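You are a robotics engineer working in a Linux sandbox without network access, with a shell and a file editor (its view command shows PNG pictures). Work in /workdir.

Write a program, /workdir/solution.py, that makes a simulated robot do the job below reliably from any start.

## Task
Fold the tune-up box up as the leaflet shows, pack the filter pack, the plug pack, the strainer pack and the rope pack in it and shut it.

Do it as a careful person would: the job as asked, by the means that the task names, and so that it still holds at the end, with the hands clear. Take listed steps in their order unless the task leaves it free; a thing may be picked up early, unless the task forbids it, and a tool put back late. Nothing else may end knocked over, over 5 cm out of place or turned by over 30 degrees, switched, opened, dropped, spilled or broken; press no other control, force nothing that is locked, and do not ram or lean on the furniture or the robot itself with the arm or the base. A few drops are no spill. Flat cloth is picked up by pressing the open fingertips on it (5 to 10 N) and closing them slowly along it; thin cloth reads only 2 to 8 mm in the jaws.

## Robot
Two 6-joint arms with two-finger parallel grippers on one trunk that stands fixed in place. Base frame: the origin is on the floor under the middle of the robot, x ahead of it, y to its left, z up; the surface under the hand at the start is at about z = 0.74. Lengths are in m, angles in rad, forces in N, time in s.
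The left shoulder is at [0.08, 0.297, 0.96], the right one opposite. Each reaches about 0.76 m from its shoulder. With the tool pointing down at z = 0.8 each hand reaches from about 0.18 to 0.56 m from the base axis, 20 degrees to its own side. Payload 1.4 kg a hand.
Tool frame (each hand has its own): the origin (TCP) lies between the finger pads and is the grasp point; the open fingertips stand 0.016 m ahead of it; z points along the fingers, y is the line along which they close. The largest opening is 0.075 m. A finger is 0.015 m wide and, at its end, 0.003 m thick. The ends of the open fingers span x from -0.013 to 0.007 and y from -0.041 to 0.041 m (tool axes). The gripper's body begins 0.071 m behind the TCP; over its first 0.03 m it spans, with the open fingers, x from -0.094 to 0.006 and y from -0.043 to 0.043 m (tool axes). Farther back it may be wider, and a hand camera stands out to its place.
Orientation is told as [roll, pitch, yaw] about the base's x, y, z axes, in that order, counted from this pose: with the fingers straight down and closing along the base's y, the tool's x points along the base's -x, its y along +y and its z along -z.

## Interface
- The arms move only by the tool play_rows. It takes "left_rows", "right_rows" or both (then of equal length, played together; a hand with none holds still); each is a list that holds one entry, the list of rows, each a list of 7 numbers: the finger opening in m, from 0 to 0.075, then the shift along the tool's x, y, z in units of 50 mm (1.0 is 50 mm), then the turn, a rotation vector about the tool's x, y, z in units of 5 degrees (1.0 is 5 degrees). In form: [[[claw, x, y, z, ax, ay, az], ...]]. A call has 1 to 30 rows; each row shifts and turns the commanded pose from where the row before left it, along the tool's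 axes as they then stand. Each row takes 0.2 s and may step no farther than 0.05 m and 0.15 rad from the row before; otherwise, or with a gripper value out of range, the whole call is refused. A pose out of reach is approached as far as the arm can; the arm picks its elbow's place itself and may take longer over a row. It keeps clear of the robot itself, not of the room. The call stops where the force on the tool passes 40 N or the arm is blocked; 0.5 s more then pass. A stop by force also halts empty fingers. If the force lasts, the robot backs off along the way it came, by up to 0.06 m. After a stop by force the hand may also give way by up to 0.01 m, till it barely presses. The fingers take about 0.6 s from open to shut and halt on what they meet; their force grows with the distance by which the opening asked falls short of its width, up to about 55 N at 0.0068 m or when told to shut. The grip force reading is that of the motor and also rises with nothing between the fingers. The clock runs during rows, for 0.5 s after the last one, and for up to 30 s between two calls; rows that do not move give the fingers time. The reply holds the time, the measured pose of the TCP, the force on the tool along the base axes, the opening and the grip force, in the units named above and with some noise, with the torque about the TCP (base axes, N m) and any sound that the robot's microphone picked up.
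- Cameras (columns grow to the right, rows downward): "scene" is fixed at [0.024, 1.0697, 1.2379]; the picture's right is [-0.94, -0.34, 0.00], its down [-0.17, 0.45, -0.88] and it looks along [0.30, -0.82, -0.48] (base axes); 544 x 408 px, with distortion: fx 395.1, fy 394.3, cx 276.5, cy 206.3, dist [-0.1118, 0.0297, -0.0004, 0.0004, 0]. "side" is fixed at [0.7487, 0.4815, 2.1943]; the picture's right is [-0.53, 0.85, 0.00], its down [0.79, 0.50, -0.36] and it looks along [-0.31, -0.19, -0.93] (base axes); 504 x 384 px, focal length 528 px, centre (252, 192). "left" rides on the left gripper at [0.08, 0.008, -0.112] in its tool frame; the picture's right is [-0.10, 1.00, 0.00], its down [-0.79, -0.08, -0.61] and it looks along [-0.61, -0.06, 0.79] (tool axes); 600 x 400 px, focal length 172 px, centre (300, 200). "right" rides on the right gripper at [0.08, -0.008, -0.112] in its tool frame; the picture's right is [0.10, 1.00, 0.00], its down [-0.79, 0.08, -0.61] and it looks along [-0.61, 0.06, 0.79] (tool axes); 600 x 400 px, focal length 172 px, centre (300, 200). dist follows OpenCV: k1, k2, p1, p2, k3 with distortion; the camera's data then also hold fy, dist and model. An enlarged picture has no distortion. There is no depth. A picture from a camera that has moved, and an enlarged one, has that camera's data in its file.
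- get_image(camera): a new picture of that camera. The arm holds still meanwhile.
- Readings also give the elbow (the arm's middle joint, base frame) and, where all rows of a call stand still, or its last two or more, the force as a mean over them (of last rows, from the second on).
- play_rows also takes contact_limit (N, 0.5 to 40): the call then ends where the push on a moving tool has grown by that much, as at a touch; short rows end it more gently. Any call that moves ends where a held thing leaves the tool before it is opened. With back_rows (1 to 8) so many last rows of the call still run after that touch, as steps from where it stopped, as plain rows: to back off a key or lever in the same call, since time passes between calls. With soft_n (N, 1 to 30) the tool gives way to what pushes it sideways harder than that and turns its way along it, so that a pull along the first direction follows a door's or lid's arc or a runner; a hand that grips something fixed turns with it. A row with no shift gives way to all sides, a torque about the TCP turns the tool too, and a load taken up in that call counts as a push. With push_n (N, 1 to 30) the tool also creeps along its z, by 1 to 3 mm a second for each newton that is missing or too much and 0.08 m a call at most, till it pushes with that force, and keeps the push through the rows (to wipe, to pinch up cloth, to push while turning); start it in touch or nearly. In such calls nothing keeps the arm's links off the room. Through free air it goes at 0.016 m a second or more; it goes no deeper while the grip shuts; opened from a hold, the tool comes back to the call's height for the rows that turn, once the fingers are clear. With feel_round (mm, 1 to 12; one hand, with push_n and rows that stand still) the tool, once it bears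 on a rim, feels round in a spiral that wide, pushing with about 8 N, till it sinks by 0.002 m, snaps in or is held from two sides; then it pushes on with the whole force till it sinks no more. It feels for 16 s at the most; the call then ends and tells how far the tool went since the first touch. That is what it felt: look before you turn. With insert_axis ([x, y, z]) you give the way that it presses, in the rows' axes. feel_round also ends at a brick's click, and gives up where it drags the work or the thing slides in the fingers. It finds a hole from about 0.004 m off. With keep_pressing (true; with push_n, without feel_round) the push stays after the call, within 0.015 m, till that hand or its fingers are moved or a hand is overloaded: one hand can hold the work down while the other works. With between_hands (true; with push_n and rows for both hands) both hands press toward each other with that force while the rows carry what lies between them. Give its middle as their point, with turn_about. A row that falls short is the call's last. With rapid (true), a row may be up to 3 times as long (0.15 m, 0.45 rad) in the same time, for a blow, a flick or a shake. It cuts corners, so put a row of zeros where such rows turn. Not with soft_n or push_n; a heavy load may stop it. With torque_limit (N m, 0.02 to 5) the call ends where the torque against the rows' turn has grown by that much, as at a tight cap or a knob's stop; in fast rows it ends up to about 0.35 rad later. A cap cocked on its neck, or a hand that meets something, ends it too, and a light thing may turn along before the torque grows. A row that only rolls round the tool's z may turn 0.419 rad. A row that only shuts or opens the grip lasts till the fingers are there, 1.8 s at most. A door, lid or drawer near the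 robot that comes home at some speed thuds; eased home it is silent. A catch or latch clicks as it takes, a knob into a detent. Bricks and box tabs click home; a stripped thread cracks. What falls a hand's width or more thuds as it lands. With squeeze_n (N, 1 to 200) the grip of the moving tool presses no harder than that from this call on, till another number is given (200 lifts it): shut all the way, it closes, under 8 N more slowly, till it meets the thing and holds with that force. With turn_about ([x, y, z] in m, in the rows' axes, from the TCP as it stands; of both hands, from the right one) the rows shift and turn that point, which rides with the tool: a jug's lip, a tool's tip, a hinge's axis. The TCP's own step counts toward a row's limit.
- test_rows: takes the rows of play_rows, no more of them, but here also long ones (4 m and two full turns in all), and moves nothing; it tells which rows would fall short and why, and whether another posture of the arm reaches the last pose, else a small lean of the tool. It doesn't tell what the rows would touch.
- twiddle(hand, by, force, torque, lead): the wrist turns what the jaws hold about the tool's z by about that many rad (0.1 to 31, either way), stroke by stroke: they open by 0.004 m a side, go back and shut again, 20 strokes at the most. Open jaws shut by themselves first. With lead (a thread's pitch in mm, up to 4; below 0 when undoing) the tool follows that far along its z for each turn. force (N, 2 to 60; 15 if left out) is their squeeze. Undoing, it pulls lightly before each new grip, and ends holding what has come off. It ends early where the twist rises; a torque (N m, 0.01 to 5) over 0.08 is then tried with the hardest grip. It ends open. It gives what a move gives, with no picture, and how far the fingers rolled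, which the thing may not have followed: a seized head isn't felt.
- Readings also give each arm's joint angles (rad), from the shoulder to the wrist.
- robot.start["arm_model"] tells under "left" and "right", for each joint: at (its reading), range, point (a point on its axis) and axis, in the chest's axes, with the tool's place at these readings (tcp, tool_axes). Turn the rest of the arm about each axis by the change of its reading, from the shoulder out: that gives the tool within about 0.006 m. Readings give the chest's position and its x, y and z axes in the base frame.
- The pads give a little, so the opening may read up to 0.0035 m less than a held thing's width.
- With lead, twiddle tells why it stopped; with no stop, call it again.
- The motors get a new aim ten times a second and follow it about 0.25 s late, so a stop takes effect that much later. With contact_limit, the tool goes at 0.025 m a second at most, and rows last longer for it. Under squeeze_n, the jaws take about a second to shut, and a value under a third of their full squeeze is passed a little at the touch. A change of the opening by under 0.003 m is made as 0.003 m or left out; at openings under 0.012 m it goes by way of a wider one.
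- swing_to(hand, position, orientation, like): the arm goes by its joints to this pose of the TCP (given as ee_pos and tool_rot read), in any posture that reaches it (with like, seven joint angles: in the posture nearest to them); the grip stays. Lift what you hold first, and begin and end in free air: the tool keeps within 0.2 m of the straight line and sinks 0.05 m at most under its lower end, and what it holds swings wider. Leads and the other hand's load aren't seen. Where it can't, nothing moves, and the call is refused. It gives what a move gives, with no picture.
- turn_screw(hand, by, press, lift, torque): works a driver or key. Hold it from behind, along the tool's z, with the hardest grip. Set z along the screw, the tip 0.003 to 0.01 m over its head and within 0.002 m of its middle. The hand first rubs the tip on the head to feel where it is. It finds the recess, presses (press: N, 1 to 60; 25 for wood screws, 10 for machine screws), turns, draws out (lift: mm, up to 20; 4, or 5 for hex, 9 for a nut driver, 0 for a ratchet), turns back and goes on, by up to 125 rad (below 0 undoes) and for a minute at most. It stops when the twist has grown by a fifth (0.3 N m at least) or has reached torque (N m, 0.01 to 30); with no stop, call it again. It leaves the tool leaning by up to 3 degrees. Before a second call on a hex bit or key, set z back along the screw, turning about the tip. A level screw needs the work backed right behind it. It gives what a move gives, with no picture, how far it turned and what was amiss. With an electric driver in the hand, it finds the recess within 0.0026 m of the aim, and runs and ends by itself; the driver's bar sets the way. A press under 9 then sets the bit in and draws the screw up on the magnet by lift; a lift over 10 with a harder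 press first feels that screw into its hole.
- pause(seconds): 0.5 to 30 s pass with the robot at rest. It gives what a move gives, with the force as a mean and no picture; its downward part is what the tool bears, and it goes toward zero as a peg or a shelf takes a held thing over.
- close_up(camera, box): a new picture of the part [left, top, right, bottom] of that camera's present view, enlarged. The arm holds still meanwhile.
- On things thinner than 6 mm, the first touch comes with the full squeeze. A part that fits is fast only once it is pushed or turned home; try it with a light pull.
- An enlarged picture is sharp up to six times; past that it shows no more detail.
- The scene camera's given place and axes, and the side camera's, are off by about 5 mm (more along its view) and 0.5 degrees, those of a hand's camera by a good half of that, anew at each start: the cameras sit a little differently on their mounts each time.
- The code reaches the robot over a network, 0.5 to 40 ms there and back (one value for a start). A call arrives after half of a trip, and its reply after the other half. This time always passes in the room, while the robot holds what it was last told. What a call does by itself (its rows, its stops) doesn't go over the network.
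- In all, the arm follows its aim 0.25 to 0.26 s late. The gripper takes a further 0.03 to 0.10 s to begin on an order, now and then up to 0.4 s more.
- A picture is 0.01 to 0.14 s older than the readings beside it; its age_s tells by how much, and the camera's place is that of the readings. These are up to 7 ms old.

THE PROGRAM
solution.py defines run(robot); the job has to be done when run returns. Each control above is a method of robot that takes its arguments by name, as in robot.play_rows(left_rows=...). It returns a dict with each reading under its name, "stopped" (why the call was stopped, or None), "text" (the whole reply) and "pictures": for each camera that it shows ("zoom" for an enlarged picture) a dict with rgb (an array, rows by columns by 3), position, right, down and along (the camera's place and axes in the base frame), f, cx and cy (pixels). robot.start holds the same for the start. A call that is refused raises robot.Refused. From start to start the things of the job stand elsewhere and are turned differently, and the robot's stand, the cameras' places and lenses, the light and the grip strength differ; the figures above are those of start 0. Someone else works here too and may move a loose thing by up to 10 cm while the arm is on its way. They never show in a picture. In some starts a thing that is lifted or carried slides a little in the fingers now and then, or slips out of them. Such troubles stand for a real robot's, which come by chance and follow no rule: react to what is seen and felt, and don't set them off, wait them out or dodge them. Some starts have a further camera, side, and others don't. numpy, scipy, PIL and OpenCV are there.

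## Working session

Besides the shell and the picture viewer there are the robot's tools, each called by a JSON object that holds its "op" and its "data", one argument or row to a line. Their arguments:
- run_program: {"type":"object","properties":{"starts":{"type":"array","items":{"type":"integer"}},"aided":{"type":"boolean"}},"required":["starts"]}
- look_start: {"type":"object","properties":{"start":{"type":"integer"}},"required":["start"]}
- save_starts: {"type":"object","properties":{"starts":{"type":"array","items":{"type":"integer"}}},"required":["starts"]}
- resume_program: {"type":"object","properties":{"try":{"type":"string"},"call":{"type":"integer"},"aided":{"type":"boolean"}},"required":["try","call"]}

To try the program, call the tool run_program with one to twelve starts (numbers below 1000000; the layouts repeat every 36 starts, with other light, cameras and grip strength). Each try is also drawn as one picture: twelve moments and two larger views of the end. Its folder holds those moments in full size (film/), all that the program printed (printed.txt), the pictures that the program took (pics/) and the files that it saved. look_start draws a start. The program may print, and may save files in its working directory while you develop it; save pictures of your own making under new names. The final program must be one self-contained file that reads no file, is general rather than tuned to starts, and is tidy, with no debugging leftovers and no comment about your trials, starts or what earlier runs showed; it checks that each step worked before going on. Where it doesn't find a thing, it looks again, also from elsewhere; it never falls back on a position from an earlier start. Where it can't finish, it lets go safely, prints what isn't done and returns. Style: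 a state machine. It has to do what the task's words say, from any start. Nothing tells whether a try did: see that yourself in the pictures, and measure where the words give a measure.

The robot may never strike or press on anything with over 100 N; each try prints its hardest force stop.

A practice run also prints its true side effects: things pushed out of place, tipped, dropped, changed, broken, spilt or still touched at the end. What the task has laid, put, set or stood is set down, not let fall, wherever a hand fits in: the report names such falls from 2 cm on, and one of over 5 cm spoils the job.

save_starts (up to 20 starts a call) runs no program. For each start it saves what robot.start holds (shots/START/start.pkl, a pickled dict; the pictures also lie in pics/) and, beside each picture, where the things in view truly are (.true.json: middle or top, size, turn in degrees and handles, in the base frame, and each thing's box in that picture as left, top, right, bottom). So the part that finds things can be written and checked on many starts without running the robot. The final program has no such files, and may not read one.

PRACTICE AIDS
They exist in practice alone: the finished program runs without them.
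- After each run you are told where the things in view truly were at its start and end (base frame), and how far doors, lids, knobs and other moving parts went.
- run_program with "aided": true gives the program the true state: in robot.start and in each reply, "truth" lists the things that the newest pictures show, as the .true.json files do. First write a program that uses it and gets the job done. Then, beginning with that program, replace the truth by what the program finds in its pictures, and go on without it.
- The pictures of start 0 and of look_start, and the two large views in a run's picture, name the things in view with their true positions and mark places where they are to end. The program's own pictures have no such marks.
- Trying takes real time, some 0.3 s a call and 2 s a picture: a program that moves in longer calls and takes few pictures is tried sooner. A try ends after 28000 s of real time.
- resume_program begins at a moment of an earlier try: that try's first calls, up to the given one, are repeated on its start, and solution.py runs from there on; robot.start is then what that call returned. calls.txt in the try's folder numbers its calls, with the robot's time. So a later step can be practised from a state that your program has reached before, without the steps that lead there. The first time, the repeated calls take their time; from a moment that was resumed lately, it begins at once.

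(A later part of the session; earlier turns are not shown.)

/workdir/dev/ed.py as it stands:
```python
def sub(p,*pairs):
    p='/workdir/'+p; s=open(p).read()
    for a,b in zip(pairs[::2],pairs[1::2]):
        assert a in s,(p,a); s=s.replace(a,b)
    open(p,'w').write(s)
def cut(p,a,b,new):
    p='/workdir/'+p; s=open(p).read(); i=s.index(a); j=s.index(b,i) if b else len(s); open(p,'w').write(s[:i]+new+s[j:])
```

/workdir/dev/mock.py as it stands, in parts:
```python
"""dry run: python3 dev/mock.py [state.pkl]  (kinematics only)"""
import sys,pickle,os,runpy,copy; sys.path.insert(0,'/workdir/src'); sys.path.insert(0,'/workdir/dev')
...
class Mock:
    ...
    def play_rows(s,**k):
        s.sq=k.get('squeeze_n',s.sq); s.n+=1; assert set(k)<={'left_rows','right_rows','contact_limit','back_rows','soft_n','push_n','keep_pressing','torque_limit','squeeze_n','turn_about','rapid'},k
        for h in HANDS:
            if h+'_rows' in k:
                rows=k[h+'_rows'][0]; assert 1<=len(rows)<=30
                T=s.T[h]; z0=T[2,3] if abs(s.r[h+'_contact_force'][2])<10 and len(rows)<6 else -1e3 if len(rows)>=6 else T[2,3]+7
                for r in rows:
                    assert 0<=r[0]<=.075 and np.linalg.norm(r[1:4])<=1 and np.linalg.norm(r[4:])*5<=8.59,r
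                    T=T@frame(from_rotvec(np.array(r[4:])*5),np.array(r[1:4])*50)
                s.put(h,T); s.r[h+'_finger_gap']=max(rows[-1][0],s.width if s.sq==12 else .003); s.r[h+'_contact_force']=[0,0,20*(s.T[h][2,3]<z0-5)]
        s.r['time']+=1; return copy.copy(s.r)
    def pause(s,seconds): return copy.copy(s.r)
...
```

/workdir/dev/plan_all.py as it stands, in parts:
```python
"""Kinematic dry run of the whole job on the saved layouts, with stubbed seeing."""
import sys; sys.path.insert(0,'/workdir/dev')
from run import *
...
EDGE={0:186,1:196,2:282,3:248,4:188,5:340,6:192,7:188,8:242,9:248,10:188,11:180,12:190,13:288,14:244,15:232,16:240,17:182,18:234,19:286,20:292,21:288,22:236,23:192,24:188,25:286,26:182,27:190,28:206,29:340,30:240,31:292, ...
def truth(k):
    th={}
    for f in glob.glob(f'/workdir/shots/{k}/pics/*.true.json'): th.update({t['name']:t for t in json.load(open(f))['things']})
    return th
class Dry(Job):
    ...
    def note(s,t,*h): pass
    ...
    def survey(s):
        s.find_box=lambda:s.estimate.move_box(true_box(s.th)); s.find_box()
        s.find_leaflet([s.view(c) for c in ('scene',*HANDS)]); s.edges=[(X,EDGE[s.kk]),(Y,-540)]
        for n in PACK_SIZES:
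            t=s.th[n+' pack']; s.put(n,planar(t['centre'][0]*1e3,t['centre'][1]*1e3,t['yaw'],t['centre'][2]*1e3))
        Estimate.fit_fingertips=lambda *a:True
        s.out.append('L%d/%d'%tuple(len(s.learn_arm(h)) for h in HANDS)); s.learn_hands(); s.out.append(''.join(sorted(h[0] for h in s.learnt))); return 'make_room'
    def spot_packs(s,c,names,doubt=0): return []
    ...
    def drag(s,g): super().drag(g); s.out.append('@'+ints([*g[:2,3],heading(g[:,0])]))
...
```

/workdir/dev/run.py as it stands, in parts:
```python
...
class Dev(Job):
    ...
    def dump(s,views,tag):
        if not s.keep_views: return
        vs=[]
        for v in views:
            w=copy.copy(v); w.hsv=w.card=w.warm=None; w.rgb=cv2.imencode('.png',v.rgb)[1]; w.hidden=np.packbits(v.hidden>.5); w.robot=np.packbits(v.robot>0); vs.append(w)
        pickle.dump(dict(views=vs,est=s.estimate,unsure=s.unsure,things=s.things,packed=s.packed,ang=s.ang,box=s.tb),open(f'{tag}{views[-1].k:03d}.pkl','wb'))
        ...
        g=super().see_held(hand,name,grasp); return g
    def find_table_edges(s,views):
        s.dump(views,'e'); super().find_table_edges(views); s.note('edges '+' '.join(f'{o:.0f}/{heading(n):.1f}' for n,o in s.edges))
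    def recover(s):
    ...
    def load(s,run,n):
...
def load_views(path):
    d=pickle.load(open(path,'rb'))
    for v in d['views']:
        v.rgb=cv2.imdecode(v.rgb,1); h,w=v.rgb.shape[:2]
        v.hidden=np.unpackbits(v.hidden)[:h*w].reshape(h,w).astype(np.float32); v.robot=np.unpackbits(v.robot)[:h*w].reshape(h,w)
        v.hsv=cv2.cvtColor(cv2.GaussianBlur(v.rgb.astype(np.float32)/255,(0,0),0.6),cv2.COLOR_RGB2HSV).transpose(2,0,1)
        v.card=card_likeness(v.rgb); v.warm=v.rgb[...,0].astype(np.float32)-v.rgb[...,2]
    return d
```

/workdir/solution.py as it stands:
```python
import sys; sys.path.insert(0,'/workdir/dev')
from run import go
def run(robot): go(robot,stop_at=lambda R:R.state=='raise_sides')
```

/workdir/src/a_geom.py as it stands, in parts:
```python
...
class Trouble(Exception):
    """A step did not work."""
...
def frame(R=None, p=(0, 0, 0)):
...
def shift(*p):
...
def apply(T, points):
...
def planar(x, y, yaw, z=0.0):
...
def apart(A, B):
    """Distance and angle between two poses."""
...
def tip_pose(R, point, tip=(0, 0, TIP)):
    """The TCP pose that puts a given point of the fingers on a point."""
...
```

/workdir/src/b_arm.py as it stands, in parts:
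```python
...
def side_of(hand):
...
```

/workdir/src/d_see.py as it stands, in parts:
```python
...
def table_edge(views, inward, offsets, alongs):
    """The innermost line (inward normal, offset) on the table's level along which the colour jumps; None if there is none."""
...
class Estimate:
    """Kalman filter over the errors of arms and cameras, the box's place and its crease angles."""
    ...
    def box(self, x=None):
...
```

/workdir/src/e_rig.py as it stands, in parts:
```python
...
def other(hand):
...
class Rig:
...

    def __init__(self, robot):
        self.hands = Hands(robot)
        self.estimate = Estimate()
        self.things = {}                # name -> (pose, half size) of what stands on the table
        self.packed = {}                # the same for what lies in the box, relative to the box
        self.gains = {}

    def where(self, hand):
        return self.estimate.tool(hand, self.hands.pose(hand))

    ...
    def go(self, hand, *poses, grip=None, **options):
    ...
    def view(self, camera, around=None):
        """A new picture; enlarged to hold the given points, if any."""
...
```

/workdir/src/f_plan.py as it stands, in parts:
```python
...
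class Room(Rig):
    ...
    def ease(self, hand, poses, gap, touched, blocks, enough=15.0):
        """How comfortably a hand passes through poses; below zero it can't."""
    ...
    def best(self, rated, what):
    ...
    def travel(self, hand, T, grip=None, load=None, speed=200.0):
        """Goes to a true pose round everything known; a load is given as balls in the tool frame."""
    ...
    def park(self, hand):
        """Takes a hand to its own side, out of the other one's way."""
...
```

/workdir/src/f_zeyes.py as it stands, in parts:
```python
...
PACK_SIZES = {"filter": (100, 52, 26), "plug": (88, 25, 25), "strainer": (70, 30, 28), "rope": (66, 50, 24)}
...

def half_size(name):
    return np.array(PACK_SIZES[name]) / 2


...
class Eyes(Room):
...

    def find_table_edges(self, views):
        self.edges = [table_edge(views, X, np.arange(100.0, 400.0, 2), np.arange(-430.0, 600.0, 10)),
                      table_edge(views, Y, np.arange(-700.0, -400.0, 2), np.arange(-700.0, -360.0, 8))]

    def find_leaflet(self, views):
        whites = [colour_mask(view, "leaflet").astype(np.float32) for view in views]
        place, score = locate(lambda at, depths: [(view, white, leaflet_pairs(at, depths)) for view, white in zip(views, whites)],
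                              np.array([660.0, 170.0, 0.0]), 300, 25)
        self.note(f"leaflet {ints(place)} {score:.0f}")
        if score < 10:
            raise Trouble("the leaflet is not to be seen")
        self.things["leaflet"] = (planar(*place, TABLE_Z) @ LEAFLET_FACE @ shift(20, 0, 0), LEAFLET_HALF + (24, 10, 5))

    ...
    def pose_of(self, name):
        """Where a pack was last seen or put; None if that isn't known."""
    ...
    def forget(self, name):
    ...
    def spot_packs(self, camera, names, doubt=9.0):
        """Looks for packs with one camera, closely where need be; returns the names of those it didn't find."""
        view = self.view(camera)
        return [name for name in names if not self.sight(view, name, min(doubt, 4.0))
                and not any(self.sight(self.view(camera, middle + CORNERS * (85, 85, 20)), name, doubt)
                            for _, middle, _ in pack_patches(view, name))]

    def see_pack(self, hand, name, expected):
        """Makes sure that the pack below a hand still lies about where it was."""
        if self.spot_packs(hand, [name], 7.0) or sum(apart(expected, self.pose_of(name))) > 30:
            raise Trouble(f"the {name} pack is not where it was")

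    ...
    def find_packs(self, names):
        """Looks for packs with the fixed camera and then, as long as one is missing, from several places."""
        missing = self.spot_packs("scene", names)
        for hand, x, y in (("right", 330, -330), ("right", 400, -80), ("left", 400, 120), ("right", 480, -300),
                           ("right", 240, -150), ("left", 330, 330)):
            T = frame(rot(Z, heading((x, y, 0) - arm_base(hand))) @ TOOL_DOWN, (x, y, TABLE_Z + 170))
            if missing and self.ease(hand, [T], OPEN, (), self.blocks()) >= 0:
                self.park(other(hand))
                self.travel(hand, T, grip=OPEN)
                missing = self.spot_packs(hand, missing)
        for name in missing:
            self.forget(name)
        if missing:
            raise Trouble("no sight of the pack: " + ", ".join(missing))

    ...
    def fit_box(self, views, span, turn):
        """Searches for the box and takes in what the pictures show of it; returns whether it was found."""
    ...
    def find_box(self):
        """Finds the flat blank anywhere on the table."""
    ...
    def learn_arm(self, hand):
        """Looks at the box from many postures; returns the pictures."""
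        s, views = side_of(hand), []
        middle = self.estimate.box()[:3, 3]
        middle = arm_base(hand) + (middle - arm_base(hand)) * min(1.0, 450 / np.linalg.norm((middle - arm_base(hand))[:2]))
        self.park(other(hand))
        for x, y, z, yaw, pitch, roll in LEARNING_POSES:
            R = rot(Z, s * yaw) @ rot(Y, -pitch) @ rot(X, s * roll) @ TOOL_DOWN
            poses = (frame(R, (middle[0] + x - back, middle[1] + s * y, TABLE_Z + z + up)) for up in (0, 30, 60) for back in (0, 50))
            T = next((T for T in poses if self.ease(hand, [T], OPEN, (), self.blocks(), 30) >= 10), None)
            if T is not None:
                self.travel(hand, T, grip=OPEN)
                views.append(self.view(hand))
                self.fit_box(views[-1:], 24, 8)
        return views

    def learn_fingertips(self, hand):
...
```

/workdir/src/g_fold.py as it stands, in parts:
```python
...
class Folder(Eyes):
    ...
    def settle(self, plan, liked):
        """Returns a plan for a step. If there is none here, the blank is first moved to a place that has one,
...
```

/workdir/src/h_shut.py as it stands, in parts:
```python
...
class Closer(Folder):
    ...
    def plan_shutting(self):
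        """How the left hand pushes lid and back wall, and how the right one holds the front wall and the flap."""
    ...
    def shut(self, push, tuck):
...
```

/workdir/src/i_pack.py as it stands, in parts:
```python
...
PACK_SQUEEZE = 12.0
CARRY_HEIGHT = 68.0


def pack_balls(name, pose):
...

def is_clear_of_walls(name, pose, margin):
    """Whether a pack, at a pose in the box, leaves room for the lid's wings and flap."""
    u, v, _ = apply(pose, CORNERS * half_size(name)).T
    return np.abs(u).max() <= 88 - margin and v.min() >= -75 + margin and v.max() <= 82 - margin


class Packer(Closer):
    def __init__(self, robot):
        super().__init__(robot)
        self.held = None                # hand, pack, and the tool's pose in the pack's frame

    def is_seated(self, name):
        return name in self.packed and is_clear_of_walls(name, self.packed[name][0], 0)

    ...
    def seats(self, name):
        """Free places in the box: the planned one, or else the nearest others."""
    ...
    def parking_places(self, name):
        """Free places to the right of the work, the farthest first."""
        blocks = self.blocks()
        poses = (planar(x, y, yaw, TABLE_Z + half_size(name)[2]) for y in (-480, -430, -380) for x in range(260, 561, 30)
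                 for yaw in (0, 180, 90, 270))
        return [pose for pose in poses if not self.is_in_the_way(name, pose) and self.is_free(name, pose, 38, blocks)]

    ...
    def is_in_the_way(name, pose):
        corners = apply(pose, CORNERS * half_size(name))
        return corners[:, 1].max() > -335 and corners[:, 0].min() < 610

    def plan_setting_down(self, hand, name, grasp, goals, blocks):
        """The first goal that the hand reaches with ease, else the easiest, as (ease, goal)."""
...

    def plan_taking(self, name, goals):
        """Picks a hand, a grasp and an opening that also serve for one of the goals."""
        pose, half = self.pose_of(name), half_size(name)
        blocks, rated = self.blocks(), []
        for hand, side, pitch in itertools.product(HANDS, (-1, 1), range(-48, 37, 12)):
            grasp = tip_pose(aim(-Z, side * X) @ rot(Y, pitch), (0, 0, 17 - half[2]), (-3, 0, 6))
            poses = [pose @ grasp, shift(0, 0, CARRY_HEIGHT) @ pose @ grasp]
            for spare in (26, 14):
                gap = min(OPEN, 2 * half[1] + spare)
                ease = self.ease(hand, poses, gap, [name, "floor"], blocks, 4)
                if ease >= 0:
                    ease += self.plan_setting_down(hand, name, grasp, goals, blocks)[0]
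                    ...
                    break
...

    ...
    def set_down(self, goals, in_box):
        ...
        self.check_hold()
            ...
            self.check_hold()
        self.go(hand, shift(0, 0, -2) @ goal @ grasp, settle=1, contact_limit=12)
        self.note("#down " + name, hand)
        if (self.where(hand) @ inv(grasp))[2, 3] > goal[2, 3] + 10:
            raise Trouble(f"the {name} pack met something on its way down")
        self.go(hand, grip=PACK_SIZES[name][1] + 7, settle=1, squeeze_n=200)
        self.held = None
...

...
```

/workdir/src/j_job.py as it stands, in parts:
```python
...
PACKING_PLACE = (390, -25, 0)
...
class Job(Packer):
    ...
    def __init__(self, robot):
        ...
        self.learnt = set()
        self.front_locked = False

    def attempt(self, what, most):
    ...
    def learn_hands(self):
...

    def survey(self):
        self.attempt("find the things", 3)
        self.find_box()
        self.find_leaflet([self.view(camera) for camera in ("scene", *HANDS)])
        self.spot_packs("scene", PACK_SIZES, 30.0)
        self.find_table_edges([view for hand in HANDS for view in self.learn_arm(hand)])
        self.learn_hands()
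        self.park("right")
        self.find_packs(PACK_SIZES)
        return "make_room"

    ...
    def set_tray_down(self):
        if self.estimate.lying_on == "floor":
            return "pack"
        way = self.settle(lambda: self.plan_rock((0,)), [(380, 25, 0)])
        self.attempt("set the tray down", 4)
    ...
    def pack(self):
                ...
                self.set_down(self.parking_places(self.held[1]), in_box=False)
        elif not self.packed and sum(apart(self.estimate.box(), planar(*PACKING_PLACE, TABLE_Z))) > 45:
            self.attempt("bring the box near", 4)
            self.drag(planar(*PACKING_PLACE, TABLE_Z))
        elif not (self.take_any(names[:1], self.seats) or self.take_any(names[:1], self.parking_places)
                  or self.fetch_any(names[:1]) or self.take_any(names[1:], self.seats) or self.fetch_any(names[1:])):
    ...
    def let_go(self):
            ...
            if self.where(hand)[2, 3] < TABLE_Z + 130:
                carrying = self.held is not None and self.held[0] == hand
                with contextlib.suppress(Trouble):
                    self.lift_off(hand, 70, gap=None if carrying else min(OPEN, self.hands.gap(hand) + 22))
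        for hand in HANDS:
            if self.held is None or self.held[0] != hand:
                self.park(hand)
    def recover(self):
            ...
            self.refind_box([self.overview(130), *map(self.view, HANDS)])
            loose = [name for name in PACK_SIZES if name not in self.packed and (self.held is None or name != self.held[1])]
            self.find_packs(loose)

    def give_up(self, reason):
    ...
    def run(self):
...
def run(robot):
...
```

View /workdir/view/a.png

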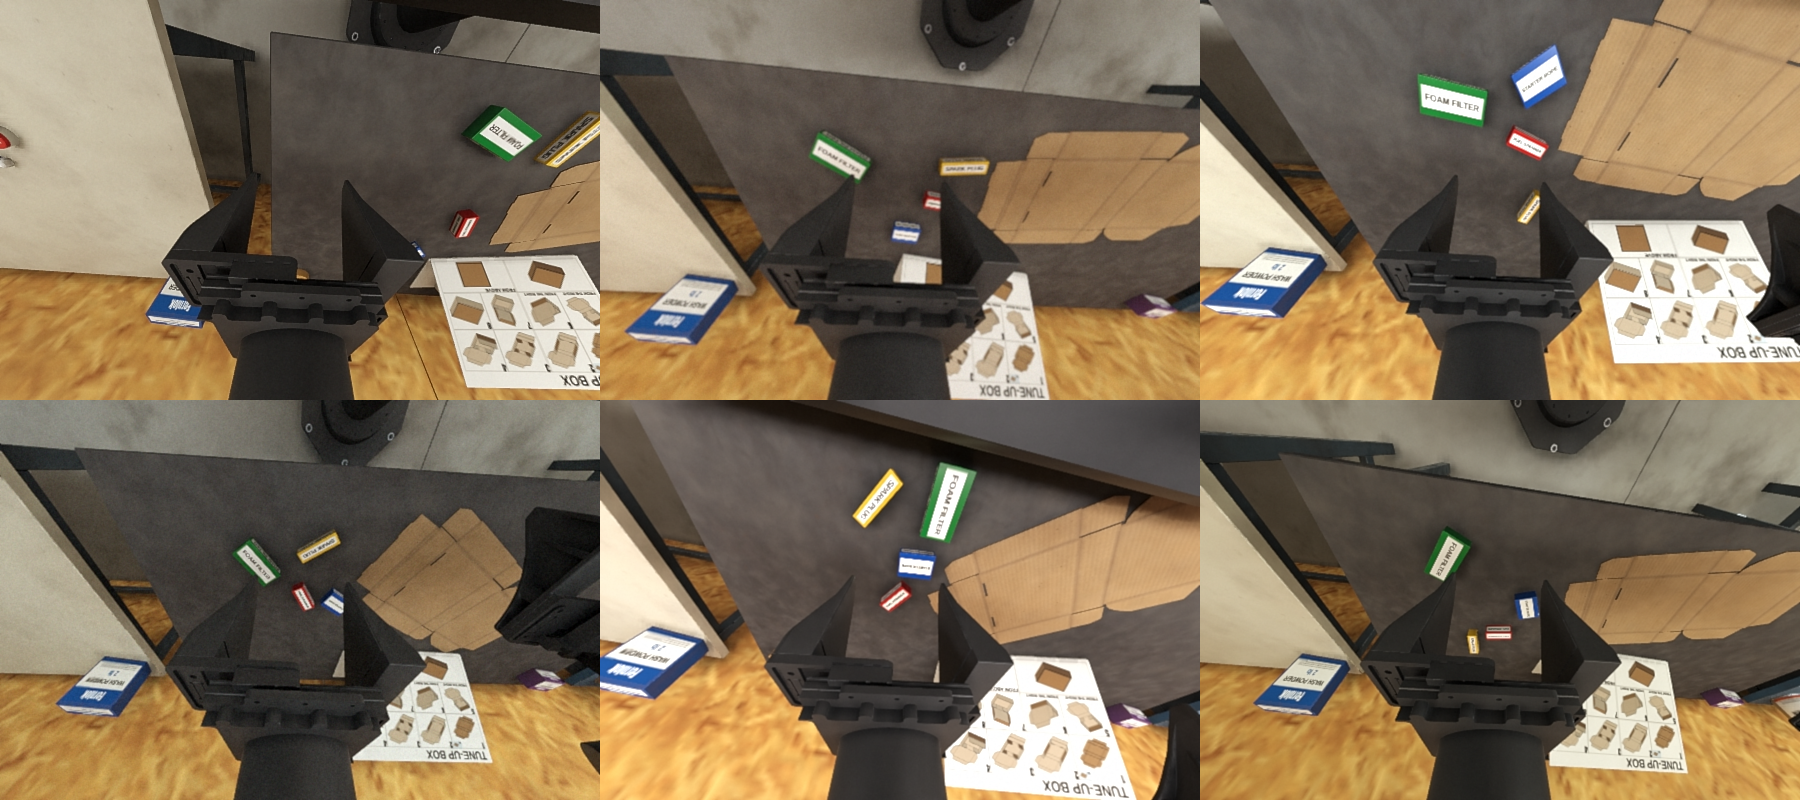

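```bash
cd /workdir; cat > /tmp/e1.py <<'E'
import sys; sys.path.insert(0,'/workdir/dev')
from ed import *
sub('src/e_rig.py',"        self.gains = {}\n","        self.held = None                # hand, pack, and the tool's pose in the pack's frame\n        self.gains = {}\n")
cut('src/i_pack.py',"    def __init__(self, robot):\n        super().__init__(robot)\n        self.held","    def is_seated","")
sub('src/f_zeyes.py',"\n\ndef half_size(name):","""
# Places from which a hand's camera overlooks the table: hand, x, y, and the heading that it faces.
OUTLOOKS = (("right", 370, -330, -75), ("right", 370, -330, 70), ("right", 450, -160, -50), ("right", 450, -160, 100),
            ("left", 430, 130, -90), ("right", 270, -300, 0), ("left", 330, 330, 80))


def half_size(name):""")
cut('src/f_zeyes.py',"    def find_table_edges(self, views):","    def find_leaflet",'''    def outlooks(self):
        """Takes a free hand to one outlook after the other, and names it each time."""
        for hand, x, y, facing in OUTLOOKS:
            T = frame(rot(Z, facing) @ TOOL_DOWN, (x, y, TABLE_Z + 170))
            if not self.carries(hand) and self.ease(hand, [T], OPEN, (), self.blocks()) >= 0:
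                self.park(other(hand))
                self.travel(hand, T, grip=OPEN)
                yield hand

    def find_table_edges(self):
        views = []
        for hand in self.outlooks():
            views.append(self.view(hand))
            near = len(views) > 1 and table_edge(views, X, np.arange(100.0, 420.0, 2), np.arange(-430.0, 600.0, 8))
            end = near and table_edge(views, Y, np.arange(-720.0, -380.0, 2), -np.arange(near[1] + 20, 700.0, 6))
            self.note_edges(views)
            if end:
                self.edges = [near, end]
                return
        raise Trouble("the table's edges are not to be seen")

''')
sub('src/f_zeyes.py','''    def find_leaflet(self, views):
''','''    def find_leaflet(self):
        self.things.pop("leaflet", None)
        views = [self.view(camera) for camera in ("scene", *HANDS)]
''','''        if self.spot_packs(hand, [name], 7.0) or sum(apart(expected, self.pose_of(name))) > 30:
            raise''','''        if self.spot_packs(hand, [name], 7.0) and self.spot_packs("scene", [name]):
            self.forget(name)
        if self.pose_of(name) is None or sum(apart(expected, self.pose_of(name))) > 30:
            raise''')
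cut('src/f_zeyes.py','        for hand, x, y in (("right", 330, -330)',"        for name in missing:\n            self.forget",'''        for hand in self.outlooks() if missing else ():
            missing = self.spot_packs(hand, missing)
            if not missing:
                return
''')
sub('src/e_rig.py',"    def where(self, hand):","""    def carries(self, hand):
        return self.held is not None and self.held[0] == hand

    def where(self, hand):""")
sub('src/j_job.py','''        self.find_leaflet([self.view(camera) for camera in ("scene", *HANDS)])
        self.spot_packs("scene", PACK_SIZES, 30.0)
        self.find_table_edges([view for hand in HANDS for view in self.learn_arm(hand)])
        self.learn_hands()
        self.park("right")
        self.find_packs(PACK_SIZES)
''','''        self.find_leaflet()
        self.spot_packs("scene", PACK_SIZES, 30.0)
        for hand in HANDS:
            self.learn_arm(hand)
        self.learn_hands()
        self.find_table_edges()
        self.find_lost_packs()
''','''    def survey(self):''','''    def find_lost_packs(self):
        """Looks at the loose packs again, and searches for those whose places aren't known."""
        self.spot_packs("scene", [name for name in PACK_SIZES if name in self.things])
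        lost = [name for name in PACK_SIZES if self.pose_of(name) is None and not (self.held and self.held[1] == name)]
        for name in lost:
            self.attempt(f"find the {name} pack", 5)
        self.find_packs(lost)

    def survey(self):''','''            loose = [name for name in PACK_SIZES if name not in self.packed and (self.held is None or name != self.held[1])]
            self.find_packs(loose)
''','''            self.find_lost_packs()
''','''                carrying = self.held is not None and self.held[0] == hand
''','','gap=None if carrying else','gap=None if self.carries(hand) else',"if self.held is None or self.held[0] != hand:","if not self.carries(hand):",
"        self.front_locked = False\n","",
'''        elif not self.packed and sum(apart(self.estimate.box(), planar(*PACKING_PLACE, TABLE_Z))) > 45:
            self.attempt("bring the box near", 4)
            self.drag(planar(*PACKING_PLACE, TABLE_Z))
''','',
'''        if self.estimate.lying_on == "floor":
            return "pack"''','''        if self.estimate.lying_on == "floor":
            self.settle(self.plan_packing, [PACKING_PLACE])
            return "pack"''')
sub('src/f_zeyes.py','''        """Looks at the box from many postures; returns the pictures."""
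        s, views = side_of(hand), []
        middle = self.estimate.box()[:3, 3]
''','''        """Looks at the box from many postures."""
        s, middle = side_of(hand), self.estimate.box()[:3, 3]
''','''                views.append(self.view(hand))
                self.fit_box(views[-1:], 24, 8)
        return views
''','''                self.fit_box([self.view(hand)], 24, 8)
''','''        view = self.view(camera)
        return [name''','''        view = self.view(camera) if names else None
        return [name''')
sub('src/i_pack.py','''        corners = apply(pose, CORNERS * half_size(name))
        return corners[:, 1].max() > -335 and corners[:, 0].min() < 610''','''        x, y, _ = apply(pose, CORNERS * half_size(name)).T
        return any(x.min() < far and y.max() > right for far, right in WORK_AREAS)''',
"CARRY_HEIGHT = 68.0\n","CARRY_HEIGHT = 68.0\nWORK_AREAS = ((530, -290), (610, -170))        # far and right bounds of the room that the folding takes\n",
"for y in (-480, -430, -380) for x in range(260, 561, 30)","for y in range(-480, -219, 25) for x in range(250, 611, 20)",
'''        for hand, side, pitch in itertools.product(HANDS, (-1, 1), range(-48, 37, 12)):
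            grasp = tip_pose(aim(-Z, side * X) @ rot(Y, pitch), (0, 0, 17 - half[2]), (-3, 0, 6))
''','''        for hand, (pitch, grasp) in itertools.product(HANDS, grasps_on(name)):
''',"def is_clear_of_walls(",'''def grasps_on(name):
    """Poses of the tool across a pack, each with its pitch."""
    return [(pitch, tip_pose(aim(-Z, side * X) @ rot(Y, pitch), (0, 0, 17 - half_size(name)[2]), (-3, 0, 6)))
            for side in (-1, 1) for pitch in range(-48, 37, 12)]


def is_clear_of_walls(''','''    def plan_taking(self''','''    def plan_packing(self):
        """Makes sure that the right hand reaches all the seats, and that the lid can then be shut."""
        for name in PACK_SIZES:
            goals, blocks = self.seats(name)[:2], self.blocks()
            self.best([self.plan_setting_down("right", name, grasp, goals, blocks) for pitch, grasp in grasps_on(name)
                       if abs(pitch) <= 24], f"pack the {name} pack")
        self.plan_shutting()

    def plan_taking(self''',
'''        self.go(hand, shift(0, 0, -2) @ goal @ grasp, settle=1, contact_limit=12)
        self.note("#down " + name, hand)
        if (self.where(hand) @ inv(grasp))[2, 3] > goal[2, 3] + 10:
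            raise Trouble(f"the {name} pack met something on its way down")
        self.go(hand, grip=''','''        stopped = self.go(hand, shift(0, 0, -12) @ goal @ grasp, settle=1, contact_limit=10)
        height = (self.where(hand) @ inv(grasp))[2, 3] - goal[2, 3]
        self.note(f"#down {name} {height:.1f}", hand)
        if height > 10 or (height < -9 and not stopped):
            raise Trouble(f"the {name} pack did not come to rest where it should")
        self.go(hand, shift(0, 0, 2) @ self.where(hand), grip=''')
sub('dev/run.py',"""    def find_table_edges(s,views):
        s.dump(views,'e'); super().find_table_edges(views); s.note""","""    def note_edges(s,views): s.dump(views,'e')
    def find_table_edges(s):
        super().find_table_edges(); s.note""","w.robot=np.packbits(v.robot>0);","w.robot=np.packbits(v.robot>0); w.box=np.packbits(v.box>0);",
"        v.hsv=cv2.cvtColor","        if hasattr(v,'box'): v.box=np.unpackbits(v.box)[:h*w].reshape(h,w)\n        v.hsv=cv2.cvtColor")
sub('dev/plan_all.py',"s.find_leaflet([s.view(c) for c in ('scene',*HANDS)]); s.edges=[(X,EDGE[s.kk]),(Y,-540)]","s.estimate=copy.deepcopy(EST[s.kk]); s.find_leaflet(); s.estimate=Estimate(); s.find_box(); s.edges=[(X,EDGE[s.kk]),(Y,END[s.kk])]",
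"def truth(k):","END={k:e for e,ks in {-445:(0,1,7,24,26,28,30),-495:(3,5,12,15,25,27,31,32,34),-545:(4,6,13,19,22,29,35),-595:(8,9,10,11,14,18,23,33),-645:(2,16,17,20,21)}.items() for k in ks}\nEST=pickle.load(open('/workdir/dev/start_est.pkl','rb'))\ndef truth(k):",
"s.out.append('L%d/%d'%tuple(len(s.learn_arm(h)) for h in HANDS)); s.learn_hands();","[s.learn_arm(h) for h in HANDS]; s.learn_hands(); s.out.append('O%d'%len(list(s.outlooks())));")
E
python3 /tmp/e1.py && sed -i 's/self.note_edges(views)/self.note_edges(views)/' src/f_zeyes.py && (OMP_NUM_THREADS=1 timeout 570 python3 dev/plan_all.py 0 1 3 4 5 20 24 26 27 28 29 31 35 2>&1 | cut -c1-420)
```

```text
0 make_room 5s O7 l r:fi TROUBLE(make_room: the filter pack did not come to rest where it should) TROUBLE(make_room: the filter pack did not come to rest where it should)
1 make_room 5s O7 l r:ro TROUBLE(make_room: the rope pack did not come to rest where it should) TROUBLE(make_room: the rope pack did not come to rest where it should)
3 make_room 6s O7 lr r:fi TROUBLE(make_room: the filter pack did not come to rest where it should) TROUBLE(make_room: the filter pack did not come to rest where it should)
4 make_room 5s O7 lr r:ro TROUBLE(make_room: the rope pack did not come to rest where it should) TROUBLE(make_room: the rope pack did not come to rest where it should)
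5 make_room 5s O7 l r:fi TROUBLE(make_room: the filter pack did not come to rest where it should) TROUBLE(make_room: the filter pack did not come to rest where it should)
20 make_room 5s O7 lr r:fi TROUBLE(make_room: the filter pack did not come to rest where it should) TROUBLE(make_room: the filter pack did not come to rest where it should)
24 make_room 5s O7 lr r:st TROUBLE(make_room: the strainer pack did not come to rest where it should) TROUBLE(make_room: the strainer pack did not come to rest where it should)
26 make_room 5s O7 lr r:pl TROUBLE(make_room: the plug pack did not come to rest where it should) TROUBLE(make_room: the plug pack did not come to rest where it should)
27 make_room 5s O7 lr r:pl TROUBLE(make_room: the plug pack did not come to rest where it should) TROUBLE(make_room: the plug pack did not come to rest where it should)
28 make_room 5s O7 lr r:st TROUBLE(make_room: the strainer pack did not come to rest where it should) TROUBLE(make_room: the strainer pack did not come to rest where it should)
29 make_room 5s O7 lr r:fi TROUBLE(make_room: the filter pack did not come to rest where it should) TROUBLE(make_room: the filter pack did not come to rest where it should)
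31 make_room 5s O7 lr r:fi TROUBLE(make_room: the filter pack did not come to rest where it should) TROUBLE(make_room: the filter pack did not come to rest where it should)
35 make_room 5s O7 lr r:ro TROUBLE(make_room: the rope pack did not come to rest where it should) TROUBLE(make_room: the rope pack did not come to rest where it should)
```

```bash
cd /workdir; python3 - <<'E'
import sys; sys.path.insert(0,'/workdir/dev')
from ed import *
sub('dev/mock.py',"        s.r['time']+=1; return copy.copy(s.r)","        s.r['time']+=1; return dict(s.r,stopped='touch' if k.get('contact_limit')==10 else None)")
E
(OMP_NUM_THREADS=1 timeout 570 python3 dev/plan_all.py 0 1 3 4 5 20 24 26 27 28 29 31 35 2>&1 | cut -c1-420)
```

```text
0 done 42s O7 l r:fi>310,-380 r:st>450,-405 r:pl>550,-380 r:fetch ro r:ro>570,-255 l:fS l:nS @400,50,0 nBE fBE nFE fFE l:R @400,50,-10 F @380,25,0 rock l:fW l:T l:nW rock r:fi>box r:pl>box r:st>box r:ro>box
1 done 42s O7 l r:ro>250,-380 r:fi>370,-380 r:st>510,-405 r:fetch pl r:pl>510,-330 PULL l:fS l:nS nBE @400,50,0 fBE nFE fFE l:R @400,50,-10 F @380,25,0 rock l:fW l:T l:nW rock r:fi>box r:pl>box r:st>box r:ro>box
3 done 43s O7 lr r:fi>330,-430 r:pl>470,-455 l:fetch st l:fetch st l:fetch st l:fetch st l:fS @400,50,-20 r:nS nBE fBE nFE fFE l:R @400,50,-10 F @380,25,0 rock l:fW l:T @360,0,0 l:nW rock r:fi>box r:pl>box l:st>box r:ro>310,-430 r:ro>box
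4 done 43s O7 lr r:ro>250,-480 r:pl>350,-480 r:fi>470,-480 r:st>570,-405 l:fS @400,50,20 l:nS nBE @380,50,0 fBE nFE fFE l:R @380,0,0 F rock l:fW l:T l:nW rock r:fi>box r:pl>box r:st>box r:ro>box
5 done 39s O7 l r:fi>410,-430 r:pl>550,-455 r:st>510,-355 PULL l:fS l:nS nBE @420,50,0 fBE nFE fFE l:R @420,0,-10 F rock l:fW l:T @460,-25,10 l:nW rock r:fi>box r:pl>box r:st>box r:fetch ro r:ro>390,-430 r:ro>box
20 done 35s O7 lr r:fi>350,-480 r:st>450,-480 l:fS l:nS nBE @400,50,0 fBE nFE fFE l:R @400,50,-10 F @380,25,0 rock l:fW l:T l:nW rock r:fi>box r:pl>box r:st>box r:ro>350,-480 r:ro>box
24 done 39s O7 lr r:st>310,-405 r:pl>430,-405 r:fi>550,-355 r:fetch ro r:ro>570,-230 l:nS @400,50,0 l:fS nBE fBE nFE fFE l:R @400,50,-10 F @380,25,0 rock l:fW l:T l:nW rock r:fi>box r:pl>box r:st>box r:ro>box
26 done 47s O7 lr r:pl>250,-405 r:st>370,-405 r:ro>470,-380 r:fi>570,-355 l:fS l:nS @400,50,0 nBE fBE nFE fFE l:R @380,0,0 F rock l:fW l:T l:nW rock r:fi>box r:pl>250,-380 r:pl>box r:st>box r:ro>box
27 done 40s O7 lr r:pl>290,-455 r:fi>430,-430 r:ro>550,-430 r:fetch st r:st>310,-380 l:fS l:nS @380,50,0 nBE fBE nFE fFE l:R @380,0,0 F rock @400,50,10 l:fW l:T l:nW rock r:fi>box r:pl>box r:st>box r:ro>box
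28 done 38s O7 lr r:st>310,-405 r:ro>410,-380 r:fi>510,-355 r:pl>570,-230 l:fS l:nS @400,50,20 nBE @400,50,0 fBE nFE fFE l:R @400,50,-10 F @380,25,0 rock l:fW l:T l:nW rock r:fi>box r:pl>box r:st>box r:ro>box
29 done 39s O7 lr r:fi>410,-480 r:ro>530,-480 PULL l:fS l:nS nBE @420,50,0 fBE nFE fFE l:R @420,0,-10 F rock l:fW l:T @460,-25,10 l:nW rock r:fi>box r:pl>box r:fetch st r:st>box r:ro>box
31 done 41s O7 lr r:fi>370,-430 r:pl>490,-430 r:st>570,-355 r:fetch ro r:ro>350,-330 l:fS l:nS nBE @400,50,0 fBE nFE fFE l:R @400,50,-10 F @380,25,0 rock l:fW l:T l:nW rock r:fi>box r:pl>box r:st>box r:ro>box
35 raise_sides 7s O7 lr r:ro>290,-480 r:fi>410,-480 r:pl>530,-480 r:st>310,-380 TROUBLE(raise_sides: no room to reach behind the blank) TROUBLE(raise_sides: no room to reach behind the blank)
```

```bash
cd /workdir; cat > solution.py <<'E'
import sys; sys.path.insert(0,'/workdir/dev')
from run import go
def run(robot): go(robot)
E
```

```text
(no output)
```

{"op": "run_program", "data": {
  "starts": [0,21],
  "aided": true
}}

```text
start 0: the program ran to its end; ended at 497 s after 332 calls; force stops 2, the hardest at 40 N; side effects: none; picture: runs/095_start0/film.png
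truly, at the start (base frame, m): tune-up box middle [0.415, 0.329, 0.741], turned 22.0 degrees; filter pack middle [0.283, -0.048, 0.753], turned -109.0 degrees; tune-up box inside top [0.414, 0.331, 0.743], turned 22.0 degrees; plug pack middle [0.28, 0.083, 0.752], turned 173.0 degrees; strainer pack middle [0.492, 0.034, 0.754], turned -161.0 degrees; rope pack middle [0.626, -0.037, 0.752], turned -42.0 degrees; tune-up box left side middle [0.301, 0.283, 0.741], turned to 0.0 degrees (shut 90.0, open 0.0); tune-up box left front ear middle [0.343, 0.179, 0.741], turned to -0.0 degrees (shut 90.0, open 0.0); tune-up box left back ear middle [0.259, 0.387, 0.741], turned to 0.0 degrees (shut 90.0, open 0.0); tune-up box front wall middle [0.458, 0.224, 0.741], turned to -0.0 degrees (shut 90.0, open 0.0); tune-up box back wall middle [0.372, 0.434, 0.741], turned to -0.0 degrees (shut 90.0, open 0.0); tune-up box wall top middle [0.469, 0.197, 0.741], turned to -0.0 degrees (shut 90.0, open 0.0); tune-up box inner wall middle [0.48, 0.17, 0.741], turned to -0.0 degrees (shut 90.0, open 0.0); tune-up box left lid wing middle [0.226, 0.495, 0.741], turned to 0.0 degrees (shut 90.0, open 0.0); tune-up box right side middle [0.529, 0.376, 0.741], turned to 0.0 degrees (shut 90.0, open 0.0); tune-up box lid middle [0.332, 0.534, 0.741], turned to 0.0 degrees (shut 90.0, open 0.0)
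truly, at the end (base frame, m): tune-up box middle [0.332, 0.312, 0.742], turned 13.0 degrees; filter pack middle [0.31, -0.379, 0.753], turned 179.0 degrees; tune-up box inside top [0.331, 0.313, 0.743], turned 13.0 degrees; plug pack middle [0.573, -0.405, 0.752], turned -2.0 degrees; strainer pack middle [0.45, -0.404, 0.754], turned 179.0 degrees; rope pack middle [0.53, -0.328, 0.752], turned -2.0 degrees; tune-up box back wall middle [0.305, 0.422, 0.742], turned to 0.0 degrees (shut 90.0, open 0.0); tune-up box left back ear middle [0.186, 0.392, 0.742], turned to 0.0 degrees (shut 90.0, open 0.0); tune-up box left side middle [0.212, 0.283, 0.742], turned to 0.0 degrees (shut 90.0, open 0.0); tune-up box lid middle [0.28, 0.527, 0.741], turned to -0.0 degrees (shut 90.0, open 0.0); tune-up box left lid wing middle [0.17, 0.504, 0.742], turned to 0.0 degrees (shut 90.0, open 0.0); tune-up box right back ear middle [0.424, 0.449, 0.748], turned to -0.0 degrees (shut 90.0, open 0.0); tune-up box right side middle [0.451, 0.34, 0.748], turned to 15.2 degrees (shut 90.0, open 0.0); tune-up box front wall middle [0.358, 0.201, 0.742], turned to 0.0 degrees (shut 90.0, open 0.0); tune-up box left front ear middle [0.238, 0.174, 0.742], turned to 0.0 degrees (shut 90.0, open 0.0); tune-up box right lid wing middle [0.389, 0.556, 0.742], turned to 0.0 degrees (shut 90.0, open 0.0)
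truly, parts that move: tune-up box left side turns from 90 (shut) to 0 (open) degrees: 0 at the start, 0 to 0 on the way, 0 at the end; tune-up box left front ear turns from 90 (shut) to 0 (open) degrees: -0 at the start, -0 to 0.1 on the way, 0 at the end; tune-up box left back ear turns from 90 (shut) to 0 (open) degrees: 0 at the start, 0 to 0 on the way, 0 at the end; tune-up box front wall turns from 90 (shut) to 0 (open) degrees: -0 at the start, -0 to 0.2 on the way, 0 at the end; tune-up box back wall turns from 90 (shut) to 0 (open) degrees: -0 at the start, -0 to 0.1 on the way, 0 at the end; tune-up box wall top turns from 90 (shut) to 0 (open) degrees: -0 at the start, -0 to -0 on the way, -0 at the end; tune-up box inner wall turns from 90 (shut) to 0 (open) degrees: -0 at the start, -0 to -0 on the way, -0 at the end; tune-up box left lid wing turns from 90 (shut) to 0 (open) degrees: 0 at the start, 0 to 0 on the way, 0 at the end
raise_sides: the arm was stopped: stopped in row 4 (left hand): the force on the tool passed its limit at 40 N (the readings are from after the stop); the commanded pose is now the measured one
raise_sides: the arm was stopped: stopped in row 4 (left hand): the force on the tool passed its limit at 40 N (the readings are from after the stop); the commanded pose is now the measured one
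Not done: stopped at 'raise sides' (can't fold the far side).
END raise_sides 332

start 21: the program ran to its end; ended at 530 s after 363 calls; force stops 14, the hardest at 54 N; side effects: none; picture: runs/095_start21/film.png
truly, at the start (base frame, m): tune-up box middle [0.462, 0.039, 0.741], turned -1.0 degrees; filter pack middle [0.372, -0.276, 0.753], turned 173.0 degrees; tune-up box inside top [0.462, 0.041, 0.743], turned -1.0 degrees; plug pack middle [0.489, -0.223, 0.752], turned 16.0 degrees; strainer pack middle [0.621, -0.353, 0.754], turned 8.0 degrees; rope pack middle [0.631, -0.236, 0.752], turned -141.0 degrees; tune-up box left side middle [0.339, 0.042, 0.741], turned to 0.0 degrees (shut 90.0, open 0.0); tune-up box left front ear middle [0.337, -0.071, 0.741], turned to -0.0 degrees (shut 90.0, open 0.0); tune-up box left back ear middle [0.341, 0.154, 0.741], turned to 0.0 degrees (shut 90.0, open 0.0); tune-up box front wall middle [0.46, -0.074, 0.741], turned to -0.0 degrees (shut 90.0, open 0.0); tune-up box back wall middle [0.464, 0.153, 0.741], turned to -0.0 degrees (shut 90.0, open 0.0); tune-up box wall top middle [0.459, -0.104, 0.741], turned to -0.0 degrees (shut 90.0, open 0.0); tune-up box left lid wing middle [0.354, 0.266, 0.741], turned to 0.0 degrees (shut 90.0, open 0.0); tune-up box inner wall middle [0.459, -0.133, 0.741], turned to -0.0 degrees (shut 90.0, open 0.0); tune-up box lid middle [0.466, 0.261, 0.741], turned to 0.0 degrees (shut 90.0, open 0.0); tune-up box right side middle [0.585, 0.037, 0.741], turned to 0.0 degrees (shut 90.0, open 0.0)
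truly, at the end (base frame, m): tune-up box middle [0.463, 0.039, 0.742], turned -1.0 degrees; filter pack middle [0.349, -0.477, 0.753], turned 90.0 degrees; tune-up box inside top [0.463, 0.04, 0.743], turned -1.0 degrees; plug pack middle [0.425, -0.475, 0.752], turned -90.0 degrees; strainer pack middle [0.621, -0.353, 0.754], turned 8.0 degrees; rope pack middle [0.631, -0.236, 0.752], turned -141.0 degrees; tune-up box left lid wing middle [0.354, 0.265, 0.742], turned to 0.0 degrees (shut 90.0, open 0.0); tune-up box lid flap middle [0.468, 0.363, 0.741], turned to 0.0 degrees (shut 90.0, open 0.0); tune-up box lid middle [0.467, 0.26, 0.741], turned to 0.0 degrees (shut 90.0, open 0.0); tune-up box left back ear middle [0.342, 0.153, 0.742], turned to 0.0 degrees (shut 90.0, open 0.0); tune-up box back wall middle [0.465, 0.152, 0.741], turned to -0.0 degrees (shut 90.0, open 0.0); tune-up box inner wall middle [0.46, -0.134, 0.742], turned to -0.0 degrees (shut 90.0, open 0.0); tune-up box left front ear middle [0.338, -0.072, 0.742], turned to 0.0 degrees (shut 90.0, open 0.0); tune-up box wall top middle [0.46, -0.105, 0.742], turned to -0.0 degrees (shut 90.0, open 0.0); tune-up box right lid wing middle [0.579, 0.261, 0.741], turned to 0.0 degrees (shut 90.0, open 0.0); tune-up box left side middle [0.34, 0.041, 0.742], turned to 0.0 degrees (shut 90.0, open 0.0)
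truly, parts that move: tune-up box left side turns from 90 (shut) to 0 (open) degrees: 0 at the start, 0 to 0 on the way, 0 at the end; tune-up box left front ear turns from 90 (shut) to 0 (open) degrees: -0 at the start, -0 to -0 on the way, 0 at the end; tune-up box left back ear turns from 90 (shut) to 0 (open) degrees: 0 at the start, 0 to 0 on the way, 0 at the end; tune-up box front wall turns from 90 (shut) to 0 (open) degrees: -0 at the start, -0 to -0 on the way, 0 at the end; tune-up box back wall turns from 90 (shut) to 0 (open) degrees: -0 at the start, -0 to -0 on the way, -0 at the end; tune-up box wall top turns from 90 (shut) to 0 (open) degrees: -0 at the start, -0 to -0 on the way, -0 at the end; tune-up box left lid wing turns from 90 (shut) to 0 (open) degrees: 0 at the start, 0 to 0 on the way, 0 at the end; tune-up box inner wall turns from 90 (shut) to 0 (open) degrees: -0 at the start, -0 to -0 on the way, -0 at the end
 46 N (the readings are from after the stop); the commanded pose is now the measured one
raise_sides: the arm was stopped: stopped in row 2 (left hand): the force on the tool passed its limit at 44 N (the readings are from after the stop); the commanded pose is now the measured one
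raise_sides: the arm was stopped: stopped in row 3 (left hand): the force on the tool passed its limit at 52 N (the readings are from after the stop); the commanded pose is now the measured one
raise_sides: the arm was stopped: stopped in row 2 (left hand): the force on the tool passed its limit at 46 N (the readings are from after the stop); the commanded pose is now the measured one
raise_sides: the arm was stopped: stopped in row 2 (left hand): the force on the tool passed its limit at 42 N (the readings are from after the stop); the commanded pose is now the measured one
raise_sides: the arm was stopped: stopped in row 2 (left hand): the force on the tool passed its limit at 53 N (the readings are from after the stop); the commanded pose is now the measured one
raise_sides: the arm was stopped: stopped in row 2 (left hand): the force on the tool passed its limit at 49 N (the readings are from after the stop); the commanded pose is now the measured one
raise_sides: the arm was stopped: stopped in row 3 (left hand): the force on the tool passed its limit at 49 N (the readings are from after the stop); the commanded pose is now the measured one
raise_sides: the arm was stopped: stopped in row 3 (left hand): the force on the tool passed its limit at 48 N (the readings are from after the stop); the commanded pose is now the measured one
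raise_sides: the arm was stopped: stopped in row 3 (left hand): the force on the tool passed its limit at 54 N (the readings are from after the stop); the commanded pose is now the measured one
raise_sides: the arm was stopped: stopped in row 2 (left hand): the force on the tool passed its limit at 54 N (the readings are from after the stop); the commanded pose is now the measured one
raise_sides: the arm was stopped: stopped in row 2 (left hand): the force on the tool passed its limit at 48 N (the readings are from after the stop); the commanded pose is now the measured one
raise_sides: the arm was stopped: stopped in row 2 (left hand): the force on the tool passed its limit at 46 N (the readings are from after the stop); the commanded pose is now the measured one
Not done: stopped at 'raise sides' (can't fold the near side).
END raise_sides 363
```

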